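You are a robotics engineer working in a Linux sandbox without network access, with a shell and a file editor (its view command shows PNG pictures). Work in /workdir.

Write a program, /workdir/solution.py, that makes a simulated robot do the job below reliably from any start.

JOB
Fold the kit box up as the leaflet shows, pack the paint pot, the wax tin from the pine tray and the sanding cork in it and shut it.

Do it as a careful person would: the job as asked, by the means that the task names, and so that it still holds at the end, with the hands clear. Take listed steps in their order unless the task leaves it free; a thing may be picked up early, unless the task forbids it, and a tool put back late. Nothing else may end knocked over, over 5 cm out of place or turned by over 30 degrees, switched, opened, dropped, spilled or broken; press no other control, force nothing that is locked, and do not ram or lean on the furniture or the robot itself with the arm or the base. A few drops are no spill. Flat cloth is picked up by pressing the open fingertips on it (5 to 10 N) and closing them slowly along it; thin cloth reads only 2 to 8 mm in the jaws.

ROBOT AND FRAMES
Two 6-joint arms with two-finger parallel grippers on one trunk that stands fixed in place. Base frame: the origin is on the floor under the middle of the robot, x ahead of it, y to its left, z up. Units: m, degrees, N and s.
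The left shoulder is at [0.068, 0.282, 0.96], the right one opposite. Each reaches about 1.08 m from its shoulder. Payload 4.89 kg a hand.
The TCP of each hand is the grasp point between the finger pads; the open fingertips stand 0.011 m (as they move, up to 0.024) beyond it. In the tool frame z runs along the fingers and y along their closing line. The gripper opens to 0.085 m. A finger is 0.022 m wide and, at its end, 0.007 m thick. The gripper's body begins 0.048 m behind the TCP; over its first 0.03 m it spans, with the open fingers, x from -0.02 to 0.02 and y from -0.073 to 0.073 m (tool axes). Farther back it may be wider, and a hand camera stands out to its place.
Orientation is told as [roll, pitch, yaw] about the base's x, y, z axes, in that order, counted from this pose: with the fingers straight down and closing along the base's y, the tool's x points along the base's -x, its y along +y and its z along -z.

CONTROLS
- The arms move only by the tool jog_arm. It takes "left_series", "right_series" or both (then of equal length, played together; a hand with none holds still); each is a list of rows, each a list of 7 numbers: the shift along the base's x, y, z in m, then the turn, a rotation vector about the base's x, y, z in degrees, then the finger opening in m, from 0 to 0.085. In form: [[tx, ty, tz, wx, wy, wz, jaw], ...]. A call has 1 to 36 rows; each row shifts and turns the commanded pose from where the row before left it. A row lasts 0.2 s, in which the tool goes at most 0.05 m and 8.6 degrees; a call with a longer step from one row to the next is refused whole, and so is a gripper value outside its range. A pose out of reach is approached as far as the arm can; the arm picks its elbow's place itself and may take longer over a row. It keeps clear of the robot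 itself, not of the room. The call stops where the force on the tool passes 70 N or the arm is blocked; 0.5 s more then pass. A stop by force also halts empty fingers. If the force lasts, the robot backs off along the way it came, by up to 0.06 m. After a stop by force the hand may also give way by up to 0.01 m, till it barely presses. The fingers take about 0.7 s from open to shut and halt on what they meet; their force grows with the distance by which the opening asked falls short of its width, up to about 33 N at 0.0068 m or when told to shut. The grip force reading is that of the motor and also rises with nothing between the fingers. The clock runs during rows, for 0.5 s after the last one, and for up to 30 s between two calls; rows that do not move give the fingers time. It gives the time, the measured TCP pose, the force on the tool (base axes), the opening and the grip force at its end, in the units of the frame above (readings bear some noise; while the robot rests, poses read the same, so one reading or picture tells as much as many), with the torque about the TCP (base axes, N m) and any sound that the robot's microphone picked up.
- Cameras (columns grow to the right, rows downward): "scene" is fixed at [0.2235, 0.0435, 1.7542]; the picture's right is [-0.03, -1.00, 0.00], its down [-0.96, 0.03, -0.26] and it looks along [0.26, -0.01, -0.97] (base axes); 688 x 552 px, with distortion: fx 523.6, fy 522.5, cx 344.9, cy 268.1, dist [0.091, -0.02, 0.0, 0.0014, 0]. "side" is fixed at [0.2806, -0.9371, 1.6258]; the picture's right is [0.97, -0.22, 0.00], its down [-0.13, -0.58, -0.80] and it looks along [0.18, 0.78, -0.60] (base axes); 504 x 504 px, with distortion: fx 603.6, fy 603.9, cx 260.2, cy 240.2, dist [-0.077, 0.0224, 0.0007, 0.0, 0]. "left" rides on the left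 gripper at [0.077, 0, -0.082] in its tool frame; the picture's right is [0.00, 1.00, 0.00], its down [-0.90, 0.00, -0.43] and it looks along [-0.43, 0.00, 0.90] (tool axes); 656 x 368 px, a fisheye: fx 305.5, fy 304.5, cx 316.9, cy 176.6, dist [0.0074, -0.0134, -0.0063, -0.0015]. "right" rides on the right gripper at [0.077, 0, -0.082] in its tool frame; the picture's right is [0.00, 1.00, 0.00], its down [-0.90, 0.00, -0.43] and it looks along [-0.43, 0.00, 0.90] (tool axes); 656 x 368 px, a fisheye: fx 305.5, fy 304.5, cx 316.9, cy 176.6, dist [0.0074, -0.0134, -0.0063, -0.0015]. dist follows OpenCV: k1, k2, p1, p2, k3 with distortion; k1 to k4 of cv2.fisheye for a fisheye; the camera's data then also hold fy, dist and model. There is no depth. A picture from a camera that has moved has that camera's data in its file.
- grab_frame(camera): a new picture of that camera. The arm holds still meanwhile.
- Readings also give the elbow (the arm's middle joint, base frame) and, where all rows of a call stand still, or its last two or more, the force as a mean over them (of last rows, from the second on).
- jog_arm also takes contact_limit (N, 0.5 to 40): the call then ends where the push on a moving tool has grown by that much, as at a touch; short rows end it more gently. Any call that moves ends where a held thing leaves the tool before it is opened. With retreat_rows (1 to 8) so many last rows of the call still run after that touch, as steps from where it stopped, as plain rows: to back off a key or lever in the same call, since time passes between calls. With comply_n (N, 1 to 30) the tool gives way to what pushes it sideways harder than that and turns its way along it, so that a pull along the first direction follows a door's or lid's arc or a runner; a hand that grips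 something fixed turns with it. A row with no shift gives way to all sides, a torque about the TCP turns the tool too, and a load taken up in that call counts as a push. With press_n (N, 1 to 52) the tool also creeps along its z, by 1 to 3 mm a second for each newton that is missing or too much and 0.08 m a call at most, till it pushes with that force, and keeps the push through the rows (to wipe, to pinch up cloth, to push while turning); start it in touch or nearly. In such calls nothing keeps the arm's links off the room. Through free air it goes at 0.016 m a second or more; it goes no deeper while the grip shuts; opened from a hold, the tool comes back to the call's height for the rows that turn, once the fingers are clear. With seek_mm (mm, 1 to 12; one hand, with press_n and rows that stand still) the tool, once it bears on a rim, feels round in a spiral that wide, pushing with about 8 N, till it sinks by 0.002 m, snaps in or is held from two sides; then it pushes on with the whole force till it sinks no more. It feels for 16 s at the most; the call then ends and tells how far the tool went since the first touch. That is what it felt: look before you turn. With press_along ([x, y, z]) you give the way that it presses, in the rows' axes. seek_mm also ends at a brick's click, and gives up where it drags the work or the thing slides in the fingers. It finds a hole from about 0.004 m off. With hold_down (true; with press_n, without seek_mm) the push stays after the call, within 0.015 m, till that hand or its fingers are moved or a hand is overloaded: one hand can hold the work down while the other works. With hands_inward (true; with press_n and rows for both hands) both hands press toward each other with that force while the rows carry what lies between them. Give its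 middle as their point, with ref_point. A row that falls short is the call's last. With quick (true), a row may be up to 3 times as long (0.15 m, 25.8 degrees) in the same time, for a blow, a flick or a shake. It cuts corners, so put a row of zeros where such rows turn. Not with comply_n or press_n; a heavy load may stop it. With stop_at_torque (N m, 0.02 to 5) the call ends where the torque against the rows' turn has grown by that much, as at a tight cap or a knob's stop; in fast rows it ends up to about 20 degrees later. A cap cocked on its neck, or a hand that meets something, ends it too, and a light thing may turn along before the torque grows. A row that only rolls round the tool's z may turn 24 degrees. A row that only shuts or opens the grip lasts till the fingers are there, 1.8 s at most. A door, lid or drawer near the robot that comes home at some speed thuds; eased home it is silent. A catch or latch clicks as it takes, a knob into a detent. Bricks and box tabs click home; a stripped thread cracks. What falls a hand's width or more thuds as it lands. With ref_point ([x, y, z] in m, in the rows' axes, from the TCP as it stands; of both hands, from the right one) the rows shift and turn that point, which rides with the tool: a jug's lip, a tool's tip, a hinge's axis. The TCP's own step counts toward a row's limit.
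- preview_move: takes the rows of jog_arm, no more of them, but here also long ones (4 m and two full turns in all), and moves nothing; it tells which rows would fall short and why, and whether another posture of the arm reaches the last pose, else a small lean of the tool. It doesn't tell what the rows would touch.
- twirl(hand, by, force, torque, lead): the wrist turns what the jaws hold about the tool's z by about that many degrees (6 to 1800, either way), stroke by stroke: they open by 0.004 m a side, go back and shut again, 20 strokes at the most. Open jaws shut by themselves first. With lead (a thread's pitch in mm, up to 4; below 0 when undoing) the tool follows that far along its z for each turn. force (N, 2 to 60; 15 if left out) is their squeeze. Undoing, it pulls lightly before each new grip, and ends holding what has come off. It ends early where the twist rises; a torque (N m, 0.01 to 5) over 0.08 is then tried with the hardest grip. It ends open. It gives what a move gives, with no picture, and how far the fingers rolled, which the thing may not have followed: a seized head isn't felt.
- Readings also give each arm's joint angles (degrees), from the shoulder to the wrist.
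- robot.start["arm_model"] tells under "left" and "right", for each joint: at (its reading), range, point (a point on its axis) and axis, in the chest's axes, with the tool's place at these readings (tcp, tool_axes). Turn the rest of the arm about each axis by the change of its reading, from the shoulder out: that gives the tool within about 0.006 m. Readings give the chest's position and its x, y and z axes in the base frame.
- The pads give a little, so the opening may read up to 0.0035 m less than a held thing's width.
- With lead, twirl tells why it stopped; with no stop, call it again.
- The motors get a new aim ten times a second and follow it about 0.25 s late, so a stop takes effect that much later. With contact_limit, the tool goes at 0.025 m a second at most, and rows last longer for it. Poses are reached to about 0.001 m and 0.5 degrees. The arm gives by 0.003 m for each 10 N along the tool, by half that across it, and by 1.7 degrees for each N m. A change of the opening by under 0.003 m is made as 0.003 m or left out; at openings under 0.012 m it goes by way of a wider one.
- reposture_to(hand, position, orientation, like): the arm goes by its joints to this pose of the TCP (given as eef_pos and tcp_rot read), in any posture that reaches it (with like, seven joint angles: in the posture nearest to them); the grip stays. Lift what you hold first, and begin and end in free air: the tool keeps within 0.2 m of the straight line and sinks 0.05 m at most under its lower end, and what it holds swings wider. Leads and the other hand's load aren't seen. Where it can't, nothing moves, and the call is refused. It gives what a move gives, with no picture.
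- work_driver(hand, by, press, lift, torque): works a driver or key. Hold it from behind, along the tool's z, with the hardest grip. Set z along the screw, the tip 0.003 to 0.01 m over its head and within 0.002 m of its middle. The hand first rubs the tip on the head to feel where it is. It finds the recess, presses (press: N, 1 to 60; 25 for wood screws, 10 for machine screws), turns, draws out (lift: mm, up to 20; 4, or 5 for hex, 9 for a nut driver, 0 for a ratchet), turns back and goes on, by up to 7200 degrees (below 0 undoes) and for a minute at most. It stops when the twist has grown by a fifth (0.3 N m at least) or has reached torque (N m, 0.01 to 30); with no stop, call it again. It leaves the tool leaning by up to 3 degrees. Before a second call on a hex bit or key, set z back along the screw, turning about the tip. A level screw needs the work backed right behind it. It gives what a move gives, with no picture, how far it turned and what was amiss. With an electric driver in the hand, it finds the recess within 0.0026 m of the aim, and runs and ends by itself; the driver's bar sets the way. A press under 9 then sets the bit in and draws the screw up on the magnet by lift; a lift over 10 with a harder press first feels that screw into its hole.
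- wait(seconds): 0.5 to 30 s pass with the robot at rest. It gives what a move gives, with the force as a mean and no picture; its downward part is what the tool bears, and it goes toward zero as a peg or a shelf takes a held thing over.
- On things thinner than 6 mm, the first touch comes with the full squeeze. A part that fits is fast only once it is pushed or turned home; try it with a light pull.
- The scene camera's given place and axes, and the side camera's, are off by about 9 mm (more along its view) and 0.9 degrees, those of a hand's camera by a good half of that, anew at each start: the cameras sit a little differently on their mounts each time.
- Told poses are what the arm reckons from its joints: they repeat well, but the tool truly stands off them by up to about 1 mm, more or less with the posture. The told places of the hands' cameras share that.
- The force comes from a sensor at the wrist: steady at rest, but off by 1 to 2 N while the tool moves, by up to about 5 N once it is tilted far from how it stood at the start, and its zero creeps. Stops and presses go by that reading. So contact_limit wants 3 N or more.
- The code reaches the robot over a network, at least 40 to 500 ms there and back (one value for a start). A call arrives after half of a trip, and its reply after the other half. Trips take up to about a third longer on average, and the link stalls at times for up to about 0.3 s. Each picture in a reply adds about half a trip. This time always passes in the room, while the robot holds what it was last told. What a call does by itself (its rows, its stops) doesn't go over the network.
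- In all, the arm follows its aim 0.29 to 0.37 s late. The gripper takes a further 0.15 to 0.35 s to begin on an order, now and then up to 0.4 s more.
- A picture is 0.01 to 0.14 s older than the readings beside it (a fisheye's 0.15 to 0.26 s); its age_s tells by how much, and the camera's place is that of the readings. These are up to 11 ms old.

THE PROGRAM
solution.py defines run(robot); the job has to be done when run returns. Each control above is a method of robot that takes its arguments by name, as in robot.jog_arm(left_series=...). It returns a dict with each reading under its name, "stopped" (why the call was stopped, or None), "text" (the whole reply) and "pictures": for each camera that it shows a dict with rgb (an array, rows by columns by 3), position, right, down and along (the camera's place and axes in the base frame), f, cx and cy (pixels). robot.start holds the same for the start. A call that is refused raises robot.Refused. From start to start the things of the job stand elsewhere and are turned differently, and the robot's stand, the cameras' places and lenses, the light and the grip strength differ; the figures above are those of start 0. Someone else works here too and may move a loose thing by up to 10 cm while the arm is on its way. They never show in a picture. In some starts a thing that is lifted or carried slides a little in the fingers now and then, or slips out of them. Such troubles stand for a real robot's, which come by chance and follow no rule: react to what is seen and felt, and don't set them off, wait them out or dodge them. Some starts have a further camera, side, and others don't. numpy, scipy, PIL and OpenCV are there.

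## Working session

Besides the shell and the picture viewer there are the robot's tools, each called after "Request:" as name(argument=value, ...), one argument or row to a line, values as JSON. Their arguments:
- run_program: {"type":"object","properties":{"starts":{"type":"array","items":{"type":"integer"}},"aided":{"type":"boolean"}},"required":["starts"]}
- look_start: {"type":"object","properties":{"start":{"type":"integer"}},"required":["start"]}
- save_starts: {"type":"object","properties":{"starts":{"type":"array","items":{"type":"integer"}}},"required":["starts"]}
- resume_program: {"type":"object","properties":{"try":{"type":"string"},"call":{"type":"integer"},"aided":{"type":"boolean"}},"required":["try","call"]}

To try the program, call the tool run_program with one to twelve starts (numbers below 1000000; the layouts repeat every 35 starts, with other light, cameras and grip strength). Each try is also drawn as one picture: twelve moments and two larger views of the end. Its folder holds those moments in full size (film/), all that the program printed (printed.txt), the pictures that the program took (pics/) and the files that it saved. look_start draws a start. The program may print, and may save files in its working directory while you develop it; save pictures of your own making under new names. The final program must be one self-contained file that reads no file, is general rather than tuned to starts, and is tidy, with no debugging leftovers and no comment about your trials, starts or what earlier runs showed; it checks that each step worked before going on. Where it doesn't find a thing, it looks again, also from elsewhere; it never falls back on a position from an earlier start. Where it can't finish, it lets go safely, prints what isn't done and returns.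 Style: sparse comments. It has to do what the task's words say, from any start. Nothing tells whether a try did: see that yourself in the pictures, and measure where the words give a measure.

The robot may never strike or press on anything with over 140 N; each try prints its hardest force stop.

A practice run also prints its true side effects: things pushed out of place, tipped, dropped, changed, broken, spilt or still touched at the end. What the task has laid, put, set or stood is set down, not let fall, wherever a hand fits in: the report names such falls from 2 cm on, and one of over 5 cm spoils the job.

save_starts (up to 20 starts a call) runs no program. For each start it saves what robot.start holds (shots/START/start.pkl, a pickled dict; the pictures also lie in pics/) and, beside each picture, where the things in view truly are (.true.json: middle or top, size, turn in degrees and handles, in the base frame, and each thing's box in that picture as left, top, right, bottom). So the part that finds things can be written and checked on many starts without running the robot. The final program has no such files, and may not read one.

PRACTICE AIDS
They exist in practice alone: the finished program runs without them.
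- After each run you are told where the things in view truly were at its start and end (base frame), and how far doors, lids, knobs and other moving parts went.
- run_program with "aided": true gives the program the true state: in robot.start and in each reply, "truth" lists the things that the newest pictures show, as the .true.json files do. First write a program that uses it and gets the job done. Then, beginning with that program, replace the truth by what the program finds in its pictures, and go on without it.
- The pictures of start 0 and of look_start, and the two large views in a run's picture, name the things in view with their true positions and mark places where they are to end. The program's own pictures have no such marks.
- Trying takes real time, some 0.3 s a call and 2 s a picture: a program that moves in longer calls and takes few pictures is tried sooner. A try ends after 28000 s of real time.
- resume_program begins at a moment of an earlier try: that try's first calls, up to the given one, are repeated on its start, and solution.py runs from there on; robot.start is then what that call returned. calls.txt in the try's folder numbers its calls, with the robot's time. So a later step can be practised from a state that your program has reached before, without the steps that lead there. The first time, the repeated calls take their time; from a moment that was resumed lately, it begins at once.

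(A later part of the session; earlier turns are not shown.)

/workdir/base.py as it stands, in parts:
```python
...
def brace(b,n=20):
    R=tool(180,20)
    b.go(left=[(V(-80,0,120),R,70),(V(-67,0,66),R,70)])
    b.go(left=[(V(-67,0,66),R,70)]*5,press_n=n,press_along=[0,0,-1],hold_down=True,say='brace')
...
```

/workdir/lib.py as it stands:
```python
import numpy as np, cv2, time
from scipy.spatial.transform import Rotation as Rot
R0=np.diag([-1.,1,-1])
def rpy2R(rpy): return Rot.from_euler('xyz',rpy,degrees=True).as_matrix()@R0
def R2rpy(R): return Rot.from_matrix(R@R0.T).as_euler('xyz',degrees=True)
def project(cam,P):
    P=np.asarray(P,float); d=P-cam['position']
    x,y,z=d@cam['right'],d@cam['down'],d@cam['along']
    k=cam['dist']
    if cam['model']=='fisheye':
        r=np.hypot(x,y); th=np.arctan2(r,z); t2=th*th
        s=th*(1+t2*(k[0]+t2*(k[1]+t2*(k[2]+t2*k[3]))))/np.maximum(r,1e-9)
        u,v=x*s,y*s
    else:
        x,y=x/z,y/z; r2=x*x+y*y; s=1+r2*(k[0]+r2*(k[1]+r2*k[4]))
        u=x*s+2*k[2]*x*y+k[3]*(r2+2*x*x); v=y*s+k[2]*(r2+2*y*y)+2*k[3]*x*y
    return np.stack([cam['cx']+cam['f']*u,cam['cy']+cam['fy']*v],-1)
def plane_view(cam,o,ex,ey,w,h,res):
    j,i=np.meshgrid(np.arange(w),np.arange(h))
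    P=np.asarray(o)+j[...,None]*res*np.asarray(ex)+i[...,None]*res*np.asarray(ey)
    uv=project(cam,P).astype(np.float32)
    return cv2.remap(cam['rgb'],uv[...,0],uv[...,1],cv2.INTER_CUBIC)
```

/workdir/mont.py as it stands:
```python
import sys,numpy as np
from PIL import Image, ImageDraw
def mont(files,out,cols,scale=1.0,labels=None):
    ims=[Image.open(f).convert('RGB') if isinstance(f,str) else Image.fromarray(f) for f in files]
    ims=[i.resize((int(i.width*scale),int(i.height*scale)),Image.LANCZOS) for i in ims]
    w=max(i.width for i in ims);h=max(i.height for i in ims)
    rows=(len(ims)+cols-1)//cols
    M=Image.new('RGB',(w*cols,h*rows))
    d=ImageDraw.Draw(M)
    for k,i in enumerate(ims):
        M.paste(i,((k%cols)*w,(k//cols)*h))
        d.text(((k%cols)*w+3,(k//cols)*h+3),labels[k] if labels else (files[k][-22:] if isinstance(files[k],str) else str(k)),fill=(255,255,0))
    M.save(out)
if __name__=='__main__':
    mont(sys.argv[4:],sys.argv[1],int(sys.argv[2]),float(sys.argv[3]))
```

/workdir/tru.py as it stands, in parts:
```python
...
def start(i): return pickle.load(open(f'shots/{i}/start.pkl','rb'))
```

Request:
resume_program(
  try="026_start29",
  call=257,
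  aided=true,
)

```text
start 29: the program ran to its end; ended at 588 s after 51 calls; force stops 0; side effects: none; picture: runs/030_start29/film.png
truly, at the start (base frame, m): kit box middle [0.446, 0.186, 0.741], turned -90.0 degrees; paint pot middle [0.308, -0.203, 0.756], turned -24.0 degrees; kit box inside top [0.447, 0.186, 0.742], turned -90.0 degrees; wax tin middle [0.339, -0.134, 0.754], turned -24.0 degrees; sanding cork middle [0.371, -0.063, 0.754], turned -24.0 degrees; kit box left lid wing middle [0.638, 0.286, 0.741], turned to 0.0 degrees (shut 90.0, open 0.0); kit box lid middle [0.635, 0.186, 0.741], turned to 0.0 degrees (shut 90.0, open 0.0); kit box left back ear middle [0.542, 0.296, 0.741], turned to 0.0 degrees (shut 90.0, open 0.0); kit box back wall middle [0.542, 0.186, 0.741], turned to -0.0 degrees (shut 90.0, open 0.0); kit box lid flap middle [0.723, 0.186, 0.741], turned to 0.0 degrees (shut 90.0, open 0.0); kit box right lid wing middle [0.638, 0.085, 0.741], turned to 0.0 degrees (shut 90.0, open 0.0); kit box right back ear middle [0.541, 0.076, 0.741], turned to 0.0 degrees (shut 90.0, open 0.0); kit box left side middle [0.446, 0.296, 0.741], turned to -0.0 degrees (shut 90.0, open 0.0); pine tray middle [0.34, -0.132, 0.746], turned -24.0 degrees; yellow t-shirt middle [0.889, 0.306, 0.775], its own corners (two of the hem, then the upper outer ends) [[0.913, 0.246, 0.741], [0.866, 0.297, 0.741], [0.9, 0.412, 0.741], [0.928, 0.33, 0.741]], the middle of its top edge [0.91, 0.322, 0.817], 17% lying open; kit box right side middle [0.446, 0.076, 0.741], turned to -0.0 degrees (shut 90.0, open 0.0)
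truly, at the end (base frame, m): kit box inside top [0.429, 0.192, 0.742], turned 177.0 degrees; kit box wall top middle [0.433, 0.261, 0.794], turned to 87.2 degrees (shut 90.0, open 0.0); kit box front wall middle [0.433, 0.263, 0.768], turned to 89.5 degrees (shut 90.0, open 0.0); kit box inner wall middle [0.433, 0.258, 0.768], turned to 92.0 degrees (shut 90.0, open 0.0); kit box right front ear middle [0.378, 0.264, 0.768], turned to 89.6 degrees (shut 90.0, open 0.0); kit box lid middle [0.429, 0.19, 0.792], turned to 91.7 degrees (shut 90.0, open 0.0); kit box right lid wing middle [0.348, 0.198, 0.771], turned to 88.1 degrees (shut 90.0, open 0.0); kit box right side middle [0.345, 0.198, 0.768], turned to 89.4 degrees (shut 90.0, open 0.0); kit box back wall middle [0.425, 0.124, 0.768], turned to 90.4 degrees (shut 90.0, open 0.0); kit box left side middle [0.512, 0.189, 0.768], turned to 89.4 degrees (shut 90.0, open 0.0); pine tray middle [0.34, -0.132, 0.746], turned -24.0 degrees; doll armchair middle [0.44, -0.115, 0.522], turned -90.0 degrees
truly, parts that move: kit box left lid wing turns from 90 (shut) to 0 (open) degrees: 0 at the start, 0 to 88.1 on the way, 88.1 at the end; kit box lid turns from 90 (shut) to 0 (open) degrees: 0 at the start, -1.2 to 91.7 on the way, 91.7 at the end; kit box left back ear turns from 90 (shut) to 0 (open) degrees: 0 at the start, 0 to 90 on the way, 90 at the end; kit box back wall turns from 90 (shut) to 0 (open) degrees: -0 at the start, -0 to 90.5 on the way, 90.4 at the end; kit box lid flap turns from 90 (shut) to 0 (open) degrees: 0 at the start, 0 to 124.3 on the way, 88.6 at the end; kit box right lid wing turns from 90 (shut) to 0 (open) degrees: 0 at the start, 0 to 88.1 on the way, 88.1 at the end; kit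 box right back ear turns from 90 (shut) to 0 (open) degrees: 0 at the start, 0 to 90 on the way, 90 at the end; kit box left side turns from 90 (shut) to 0 (open) degrees: -0 at the start, -0 to 89.4 on the way, 89.4 at the end
  [27] {'wt': 87.2, 'bw': 90.5, 'rlw': 87.7, 'lid': 45.8, 'llw': 87.2, 'lf': 89.2, 'iw': 92.0} [-18.    1.7   1. ] 177.0 0
[28] 535.3 tuck l tip [-79.8   0.1  92.5] err [-0.8  0.1 -0.6] F [-1.6  0.3  0.3] jaw 0.0  
   [29] {'wt': 87.2, 'bw': 90.2, 'rlw': 87.7, 'lid': 47.8, 'llw': 87.2, 'lf': 105.0, 'iw': 92.0} [-18.    1.7   1. ] 177.0 0
[30] 537.2 tuck l tip [-67.    0.2  85.7] err [-0.2  0.1 -0.2] F [-1.1  0.2  0.4] jaw 0.0  
   [31] {'wt': 87.2, 'bw': 89.6, 'rlw': 87.7, 'lid': 49.3, 'llw': 87.2, 'lf': 122.1, 'iw': 92.0} [-18.    1.7   1. ] 177.0 0
[32] 539.6 lower l tip [-69.3   0.7  66.5] err [-0.3  0.7  0.5] F [-0.9 -0.4  0.1] jaw 0.0  
[32] 539.6 lower r tip [43.3 -1.  61.8] err [ 0.  -1.   0.9] F [ 1.5 -1.6  1.6] jaw 70.1  
   [33] {'wt': 87.2, 'bw': 88.9, 'rlw': 87.7, 'lid': 55.5, 'llw': 87.4, 'lf': 120.9, 'iw': 92.0} [-18.    1.7   1. ] 177.0 0
[34] 541.3 lower l tip [-70.5   0.4  60. ] err [-0.5  0.4  0. ] F [-1.  -0.8 -0.4] jaw 0.0  
[34] 541.3 lower r tip [42.1 -0.7 60.1] err [ 0.1 -0.7  1.1] F [ 0.4 -0.7  3.1] jaw 70.3  
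   [35] {'wt': 87.2, 'bw': 89.4, 'rlw': 87.7, 'lid': 59.1, 'llw': 87.4, 'lf': 121.3, 'iw': 92.0} [-18.    1.7   1. ] 177.0 0
[36] 542.6 lower l tip [-71.6  -0.   59.6] err [-0.1 -0.  -0.4] F [-2.3 -1.1 -1.5] jaw 0.0  
[36] 542.6 lower r tip [41.  -0.6 58.9] err [ 0.5 -0.7  2.2] F [2.7 0.3 5.9] jaw 70.3  
   [37] {'wt': 87.2, 'bw': 90.3, 'rlw': 87.7, 'lid': 62.8, 'llw': 87.5, 'lf': 123.7, 'iw': 92.0} [-18.    1.7   1. ] 177.0 0
[38] 544.0 lower l tip [-73.4   0.4  59.7] err [-0.3  0.3 -0.3] F [-1.1  0.1 -1.4] jaw 0.0  
[38] 544.0 lower r tip [39.6 -0.8 56.8] err [ 0.4 -0.8  2.6] F [ 0.7 -1.   3.7] jaw 70.8  
   [39] {'wt': 87.2, 'bw': 88.0, 'rlw': 87.7, 'lid': 71.7, 'llw': 87.7, 'lf': 124.3, 'iw': 92.0} [-18.    1.7   1. ] 177.0 0
   [41] {'wt': 87.2, 'bw': 90.4, 'rlw': 87.7, 'lid': 71.3, 'llw': 87.7, 'lf': 99.4, 'iw': 92.0} [-19.    1.7   1. ] 177.0 0
[42] 548.9 home r tip [37.   0.1 46.4] err [ 0.   0.1 -0.3] F [ 1.2 -0.2  2.1] jaw 70.1  
   [43] {'wt': 87.2, 'bw': 90.5, 'rlw': 88.1, 'lid': 91.5, 'llw': 88.1, 'lf': 88.8, 'iw': 92.0} [-20.    1.7   1. ] 177.0 0
   [45] {'wt': 87.2, 'bw': 90.4, 'rlw': 88.1, 'lid': 91.7, 'llw': 88.1, 'lf': 88.6, 'iw': 92.0} [-20.    1.7   1. ] 177.0 0
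   [48] {'wt': 87.2, 'bw': 90.4, 'rlw': 88.1, 'lid': 91.7, 'llw': 88.1, 'lf': 88.6, 'iw': 92.0} [-20.    1.7   1. ] 177.0 0
   [49] {'wt': 87.2, 'bw': 90.4, 'rlw': 88.1, 'lid': 91.7, 'llw': 88.1, 'lf': 88.6, 'iw': 92.0} [-20.    1.7   1. ] 177.0 0
```

```bash
cd /workdir; cut -c1-200 runs/030_start29/printed.txt | head -30; ls runs/030_start29/pics | grep png | tail -26 | tr '\n' ' '
```

```text
frame [382. 190. 740.] -1.0
   [4] {'wt': 87.2, 'bw': 34.8, 'rlw': 87.8, 'lid': -1.2, 'llw': 86.9, 'lf': 48.7, 'iw': 92.0} [ 45.3 -15.2   1. ] 179.0 0
frame [427. 174. 740.] 269.0
[225.3   0.   54. ]
[6] 506.6 brace l tip [-67.5  -0.3  55. ] err [ -0.6  -0.3 -11.1] F [-1.5 -1.6 18.7] jaw 72.0  
[8] 511.0 up r tip [169.6  -0.9 131.9] err [-0.2 -0.9  0.5] F [ 0.5 -1.3  0. ] jaw 0.0  
   [9] {'wt': 87.2, 'bw': 34.8, 'rlw': 87.7, 'lid': 1.7, 'llw': 86.9, 'lf': 49.3, 'iw': 92.0} [0. 0. 1.] 179.0 0
[10] 513.6 up r tip [ 88.5  -0.7 165. ] err [ 0.1 -0.7 -0. ] F [ 1.1 -0.8  0.1] jaw 0.0  
   [11] {'wt': 87.2, 'bw': 82.6, 'rlw': 87.7, 'lid': 5.6, 'llw': 86.9, 'lf': 49.2, 'iw': 92.0} [0. 0. 1.] 179.0 0
[12] 515.9 up r tip [ 30.8  -1.2 152. ] err [ 0.3 -1.2  0.5] F [ 1.1 -0.5  0.8] jaw 0.0  
   [13] {'wt': 87.2, 'bw': 90.5, 'rlw': 87.7, 'lid': 23.2, 'llw': 86.9, 'lf': 49.2, 'iw': 92.0} [0. 0. 1.] 179.0 0
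[14] 518.3 up r tip [ 10.   -0.6 114.5] err [ 0.1 -0.6  0.5] F [ 0.8 -0.6  1.5] jaw 0.0  
   [15] {'wt': 87.2, 'bw': 90.5, 'rlw': 87.7, 'lid': 45.5, 'llw': 86.9, 'lf': 49.2, 'iw': 92.0} [0. 0. 1.] 179.0 0
[16] 519.8  l tip [-104.8   -0.5   81.1] err [  8.3  -0.6 -42.1] F [-0.2 -0.  -0.7] jaw 70.3 stopped in row 3 (left hand): the held thing left the tool; the comman 
   [18] {'wt': 87.2, 'bw': 90.5, 'rlw': 87.7, 'lid': 45.6, 'llw': 86.9, 'lf': 49.2, 'iw': 92.0} [0. 0. 1.] 179.0 0
[19] 523.6 150 r tip [12.5 -0.2 89.7] err [-0.  -0.1  0.3] F [ 0.8 -1.1  0.8] jaw 0.0  
   [20] {'wt': 87.2, 'bw': 90.5, 'rlw': 87.7, 'lid': 58.5, 'llw': 87.5, 'lf': 49.2, 'iw': 92.0} [0. 0. 1.] 179.0 0
[21] 529.1 wrench r tip [44.4 -0.5 63. ] err [-0.2 -0.5  0.5] F [ 1.4 -1.4  0.6] jaw 70.1  
   [23] {'wt': 87.2, 'bw': 90.5, 'rlw': 87.7, 'lid': 48.3, 'llw': 87.2, 'lf': 49.0, 'iw': 92.0} [-18.    1.7   1. ] 177.0 0
[-66.9   0.   86. ]
   [25] {'wt': 87.2, 'bw': 90.5, 'rlw': 87.7, 'lid': 42.8, 'llw': 87.2, 'lf': 62.3, 'iw': 92.0} [-18.    1.7   1. ] 177.0 0
[26] 533.4 tuck l tip [-88.1   0.3 104. ] err [-0.7  0.3 -0.3] F [-2.  -0.6 -0.3] jaw 0.0  
   [27] {'wt': 87.2, 'bw': 90.5, 'rlw': 87.7, 'lid': 45.8, 'llw': 87.2, 'lf': 89.2, 'iw': 92.0} [-18.    1.7   1. ] 177.0 0
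[28] 535.3 tuck l tip [-79.8   0.1  92.5] err [-0.8  0.1 -0.6] F [-1.6  0.3  0.3] jaw 0.0  
   [29] {'wt': 87.2, 'bw': 90.2, 'rlw': 87.7, 'lid': 47.8, 'llw': 87.2, 'lf': 105.0, 'iw': 92.0} [-18.    1.7   1. ] 177.0 0
[30] 537.2 tuck l tip [-67.    0.2  85.7] err [-0.2  0.1 -0.2] F [-1.1  0.2  0.4] jaw 0.0  
   [31] {'wt': 87.2, 'bw': 89.6, 'rlw': 87.7, 'lid': 49.3, 'llw': 87.2, 'lf': 122.1, 'iw': 92.0} [-18.    1.7   1. ] 177.0 0
[32] 539.6 lower l tip [-69.3   0.7  66.5] err [-0.3  0.7  0.5] F [-0.9 -0.4  0.1] jaw 0.0  
[32] 539.6 lower r tip [43.3 -1.  61.8] err [ 0.  -1.   0.9] F [ 1.5 -1.6  1.6] jaw 70.1  
   [33] {'wt': 87.2, 'bw': 88.9, 'rlw': 87.7, 'lid': 55.5, 'llw': 87.4, 'lf': 120.9, 'iw': 92.0} [-18.    1.7   1. ] 177.0 0
305_side.png 309_scene.png 314_right.png 316_right.png 318_right.png 320_right.png 323_left.png 325_left.png 328_left.png 329_side.png 331_left.png 333_left.png 335_left.png 337_left.png 339_left.png 341_left.png 343_left.png 345_left.png 347_left.png 349_left.png 353_left.png 355_side.png 356_scene.png 358_side.png 
```

View /workdir/runs/030_start29/film.png

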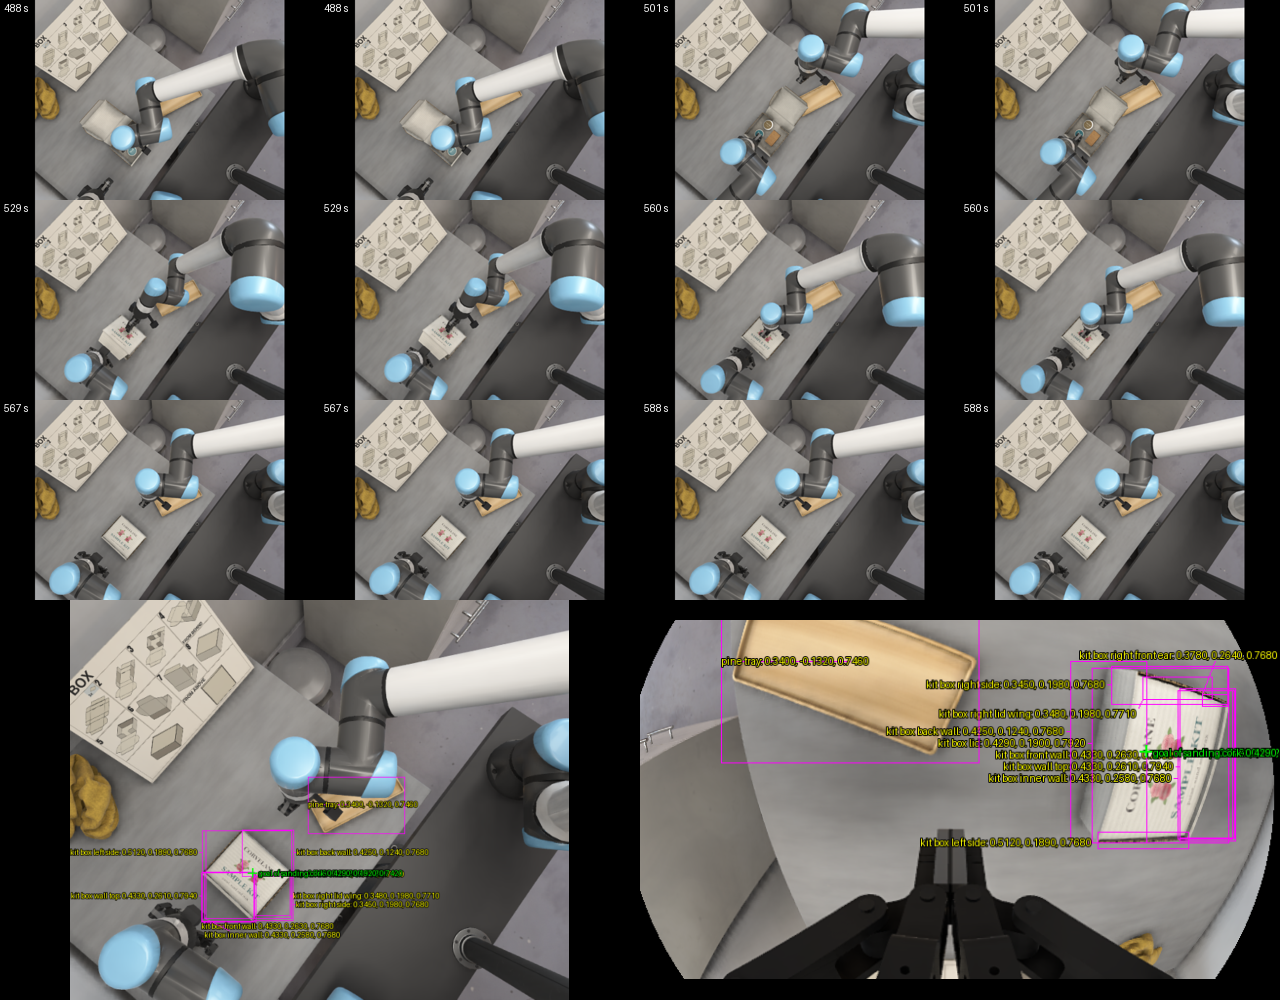

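```bash
cd /workdir
cat > /tmp/tv.py <<'E'
import sys; sys.path.insert(0,'/workdir')
from lib import *; from tru import *
from PIL import Image
ims=[]
for i in range(35):
    c=start(i)['pictures']['scene']
    im=plane_view(c,[1.0,.72,.74],[0,-1,0],[-1,0,0],215,185,.005).copy()
    cv2.putText(im,str(i),(2,14),0,.5,(255,0,0),1); ims.append(im)
Image.fromarray(np.vstack([np.hstack(ims[k:k+7]) for k in range(0,35,7)])).save('/workdir/a.png')
E
python3 /tmp/tv.py
```

```text
(no output)
```

View /workdir/a.png

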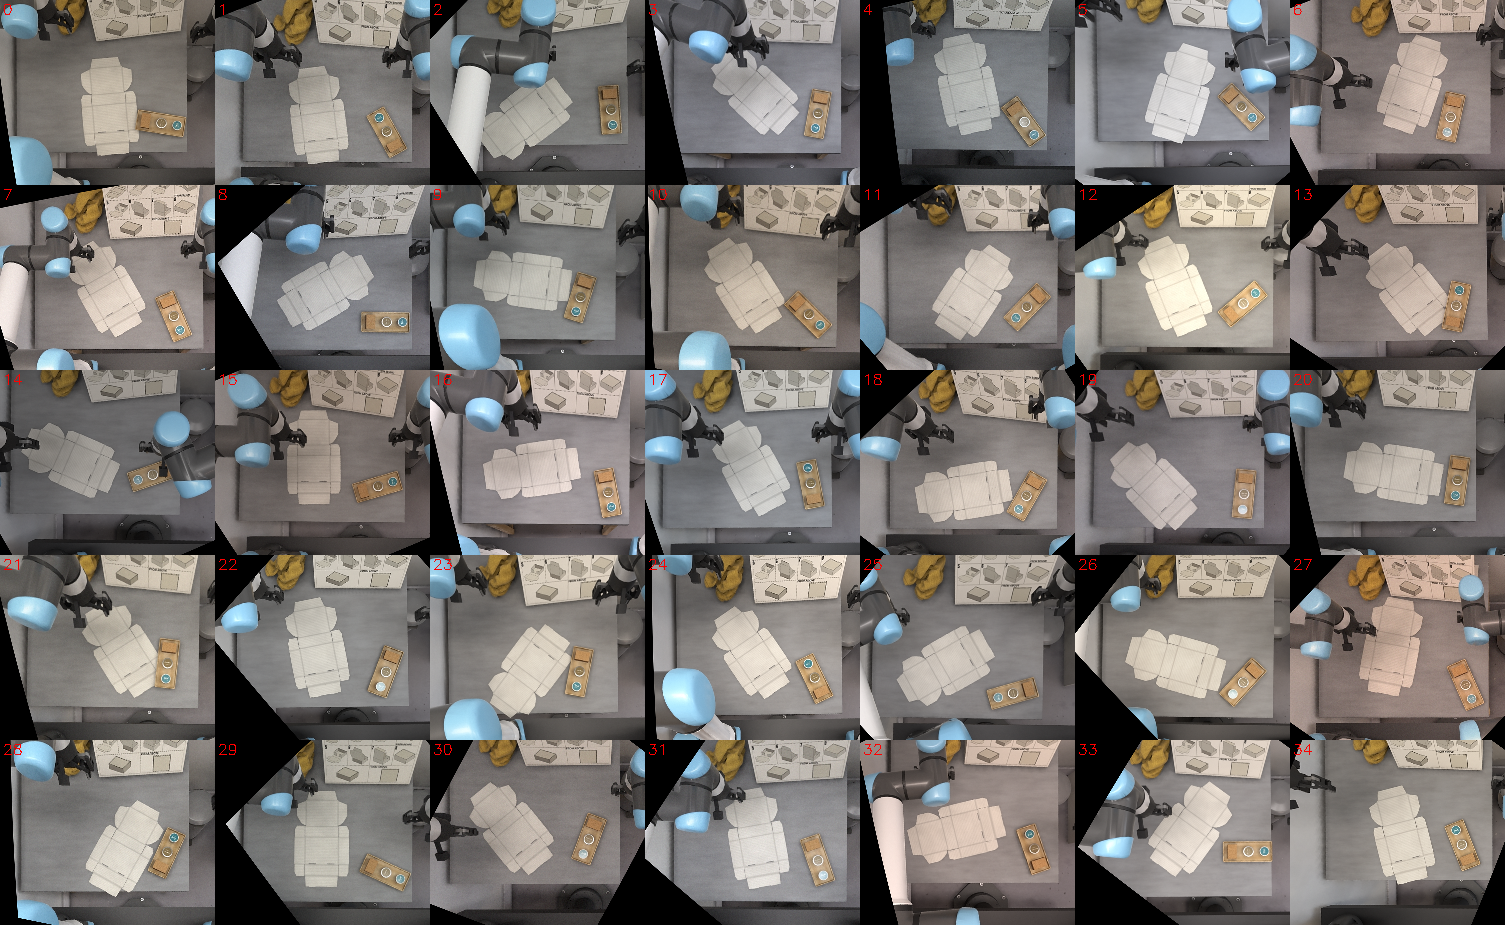

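```bash
cd /workdir; ls runs/012_start29/pics | grep png | tr '\n' ' '; echo; ls runs/026_start29/pics | grep png | tr '\n' ' '; ls runs/012_start29/pics | grep -v png | head -5; cat runs/012_start29/pics/000_left.json
```

```text
000_left.png 000_right.png 000_scene.png 000_side.png 013_left.png 016_left.png 021_left.png 024_left.png 039_right.png 041_right.png 046_right.png 049_right.png 053_right.png 055_right.png 060_right.png 064_right.png 068_right.png 070_right.png 075_right.png 078_right.png 088_left.png 091_left.png 095_left.png 099_left.png 103_left.png 105_left.png 109_left.png 112_left.png 131_right.png 133_right.png 136_right.png 138_right.png 140_right.png 142_right.png 144_right.png 148_right.png 150_side.png 151_scene.png 152_left.png 153_right.png 
250_right.png 257_right.png 259_right.png 261_right.png 265_right.png 267_right.png 271_scene.png 272_side.png 274_right.png 281_right.png 283_right.png 291_right.png 293_right.png 301_right.png 302_scene.png 303_side.png 000_left.json
000_right.json
000_scene.json
000_side.json
013_left.json
{"position": [0.5548, 0.2463, 1.0735], "right": [-0.0004, 1.0, 0.0001], "down": [0.9027, 0.0003, 0.4302], "along": [0.4302, 0.0003, -0.9027], "f": 305.5, "cx": 316.9, "cy": 176.6, "fy": 304.5, "dist": [0.0074, -0.0134, -0.0063, -0.0015], "model": "fisheye", "age_s": 0.224}
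```

```bash
cd /workdir; P=runs/012_start29/pics; Q=runs/026_start29/pics; python3 mont.py a.png 3 0.8 $P/013_left.png $P/016_left.png $P/024_left.png $P/049_right.png $P/064_right.png $P/078_right.png $P/112_left.png $P/133_right.png $P/153_right.png $Q/267_right.png $Q/274_right.png $Q/301_right.png
```

```text
(no output)
```

View /workdir/a.png

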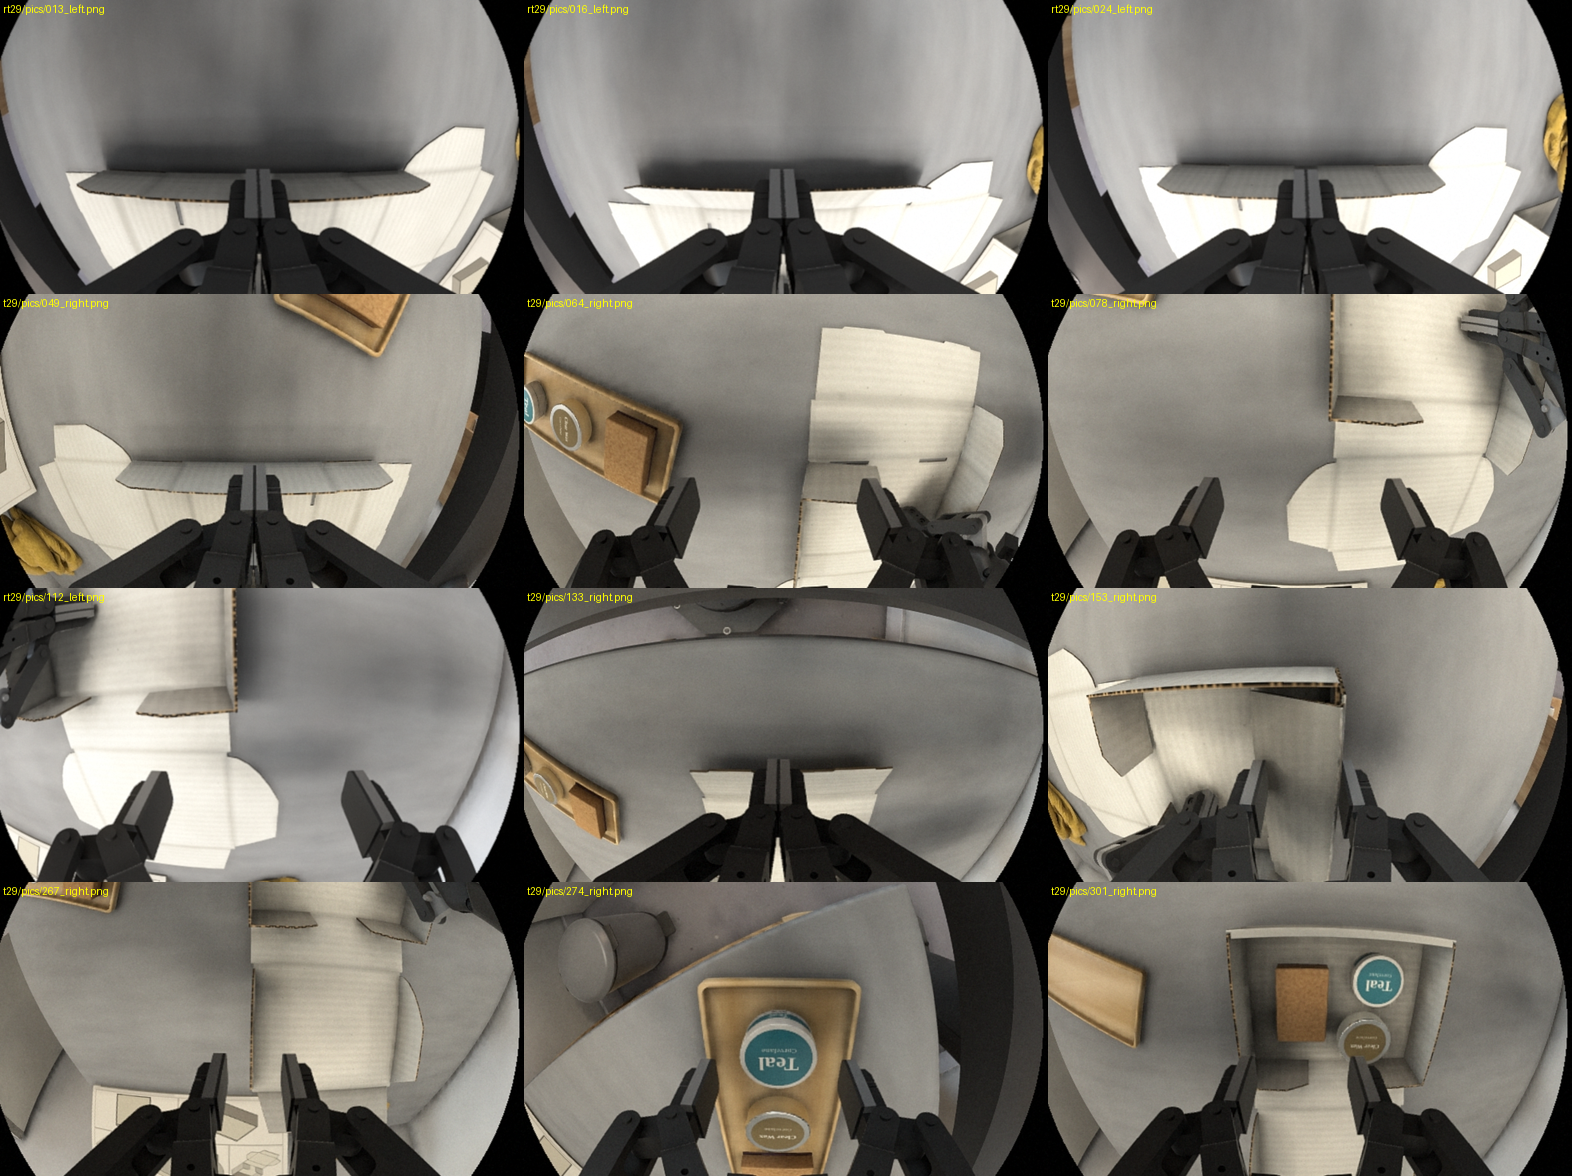

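```bash
cd /workdir; cat > /tmp/o.py <<'E'
import sys; sys.path.insert(0,'/workdir')
from lib import *; from tru import *
from PIL import Image
import json
def cam(p):
    c=json.load(open(p+'.json')); c={k:(np.array(v) if isinstance(v,list) else v) for k,v in c.items()}; c['rgb']=np.array(Image.open(p+'.png').convert('RGB')); return c
c=cam('runs/012_start29/pics/078_right')
im=plane_view(c,[.446+.315,.186+.14,.7416],[0,-1,0],[-1,0,0],700,650,.0004)
c=cam('runs/012_start29/pics/064_right')
im2=plane_view(c,[.446+.06,.186+.14,.7416],[0,-1,0],[-1,0,0],700,650,.0004)
Image.fromarray(np.hstack([im,im2])).save('a.png')
s=start(29); print(s['pictures']['left'].keys(), s['pictures']['scene'].keys())
E
python3 /tmp/o.py
```

```text
dict_keys(['position', 'right', 'down', 'along', 'f', 'cx', 'cy', 'fy', 'dist', 'model', 'age_s', 'rgb']) dict_keys(['position', 'right', 'down', 'along', 'f', 'cx', 'cy', 'fy', 'dist', 'model', 'age_s', 'rgb'])
```

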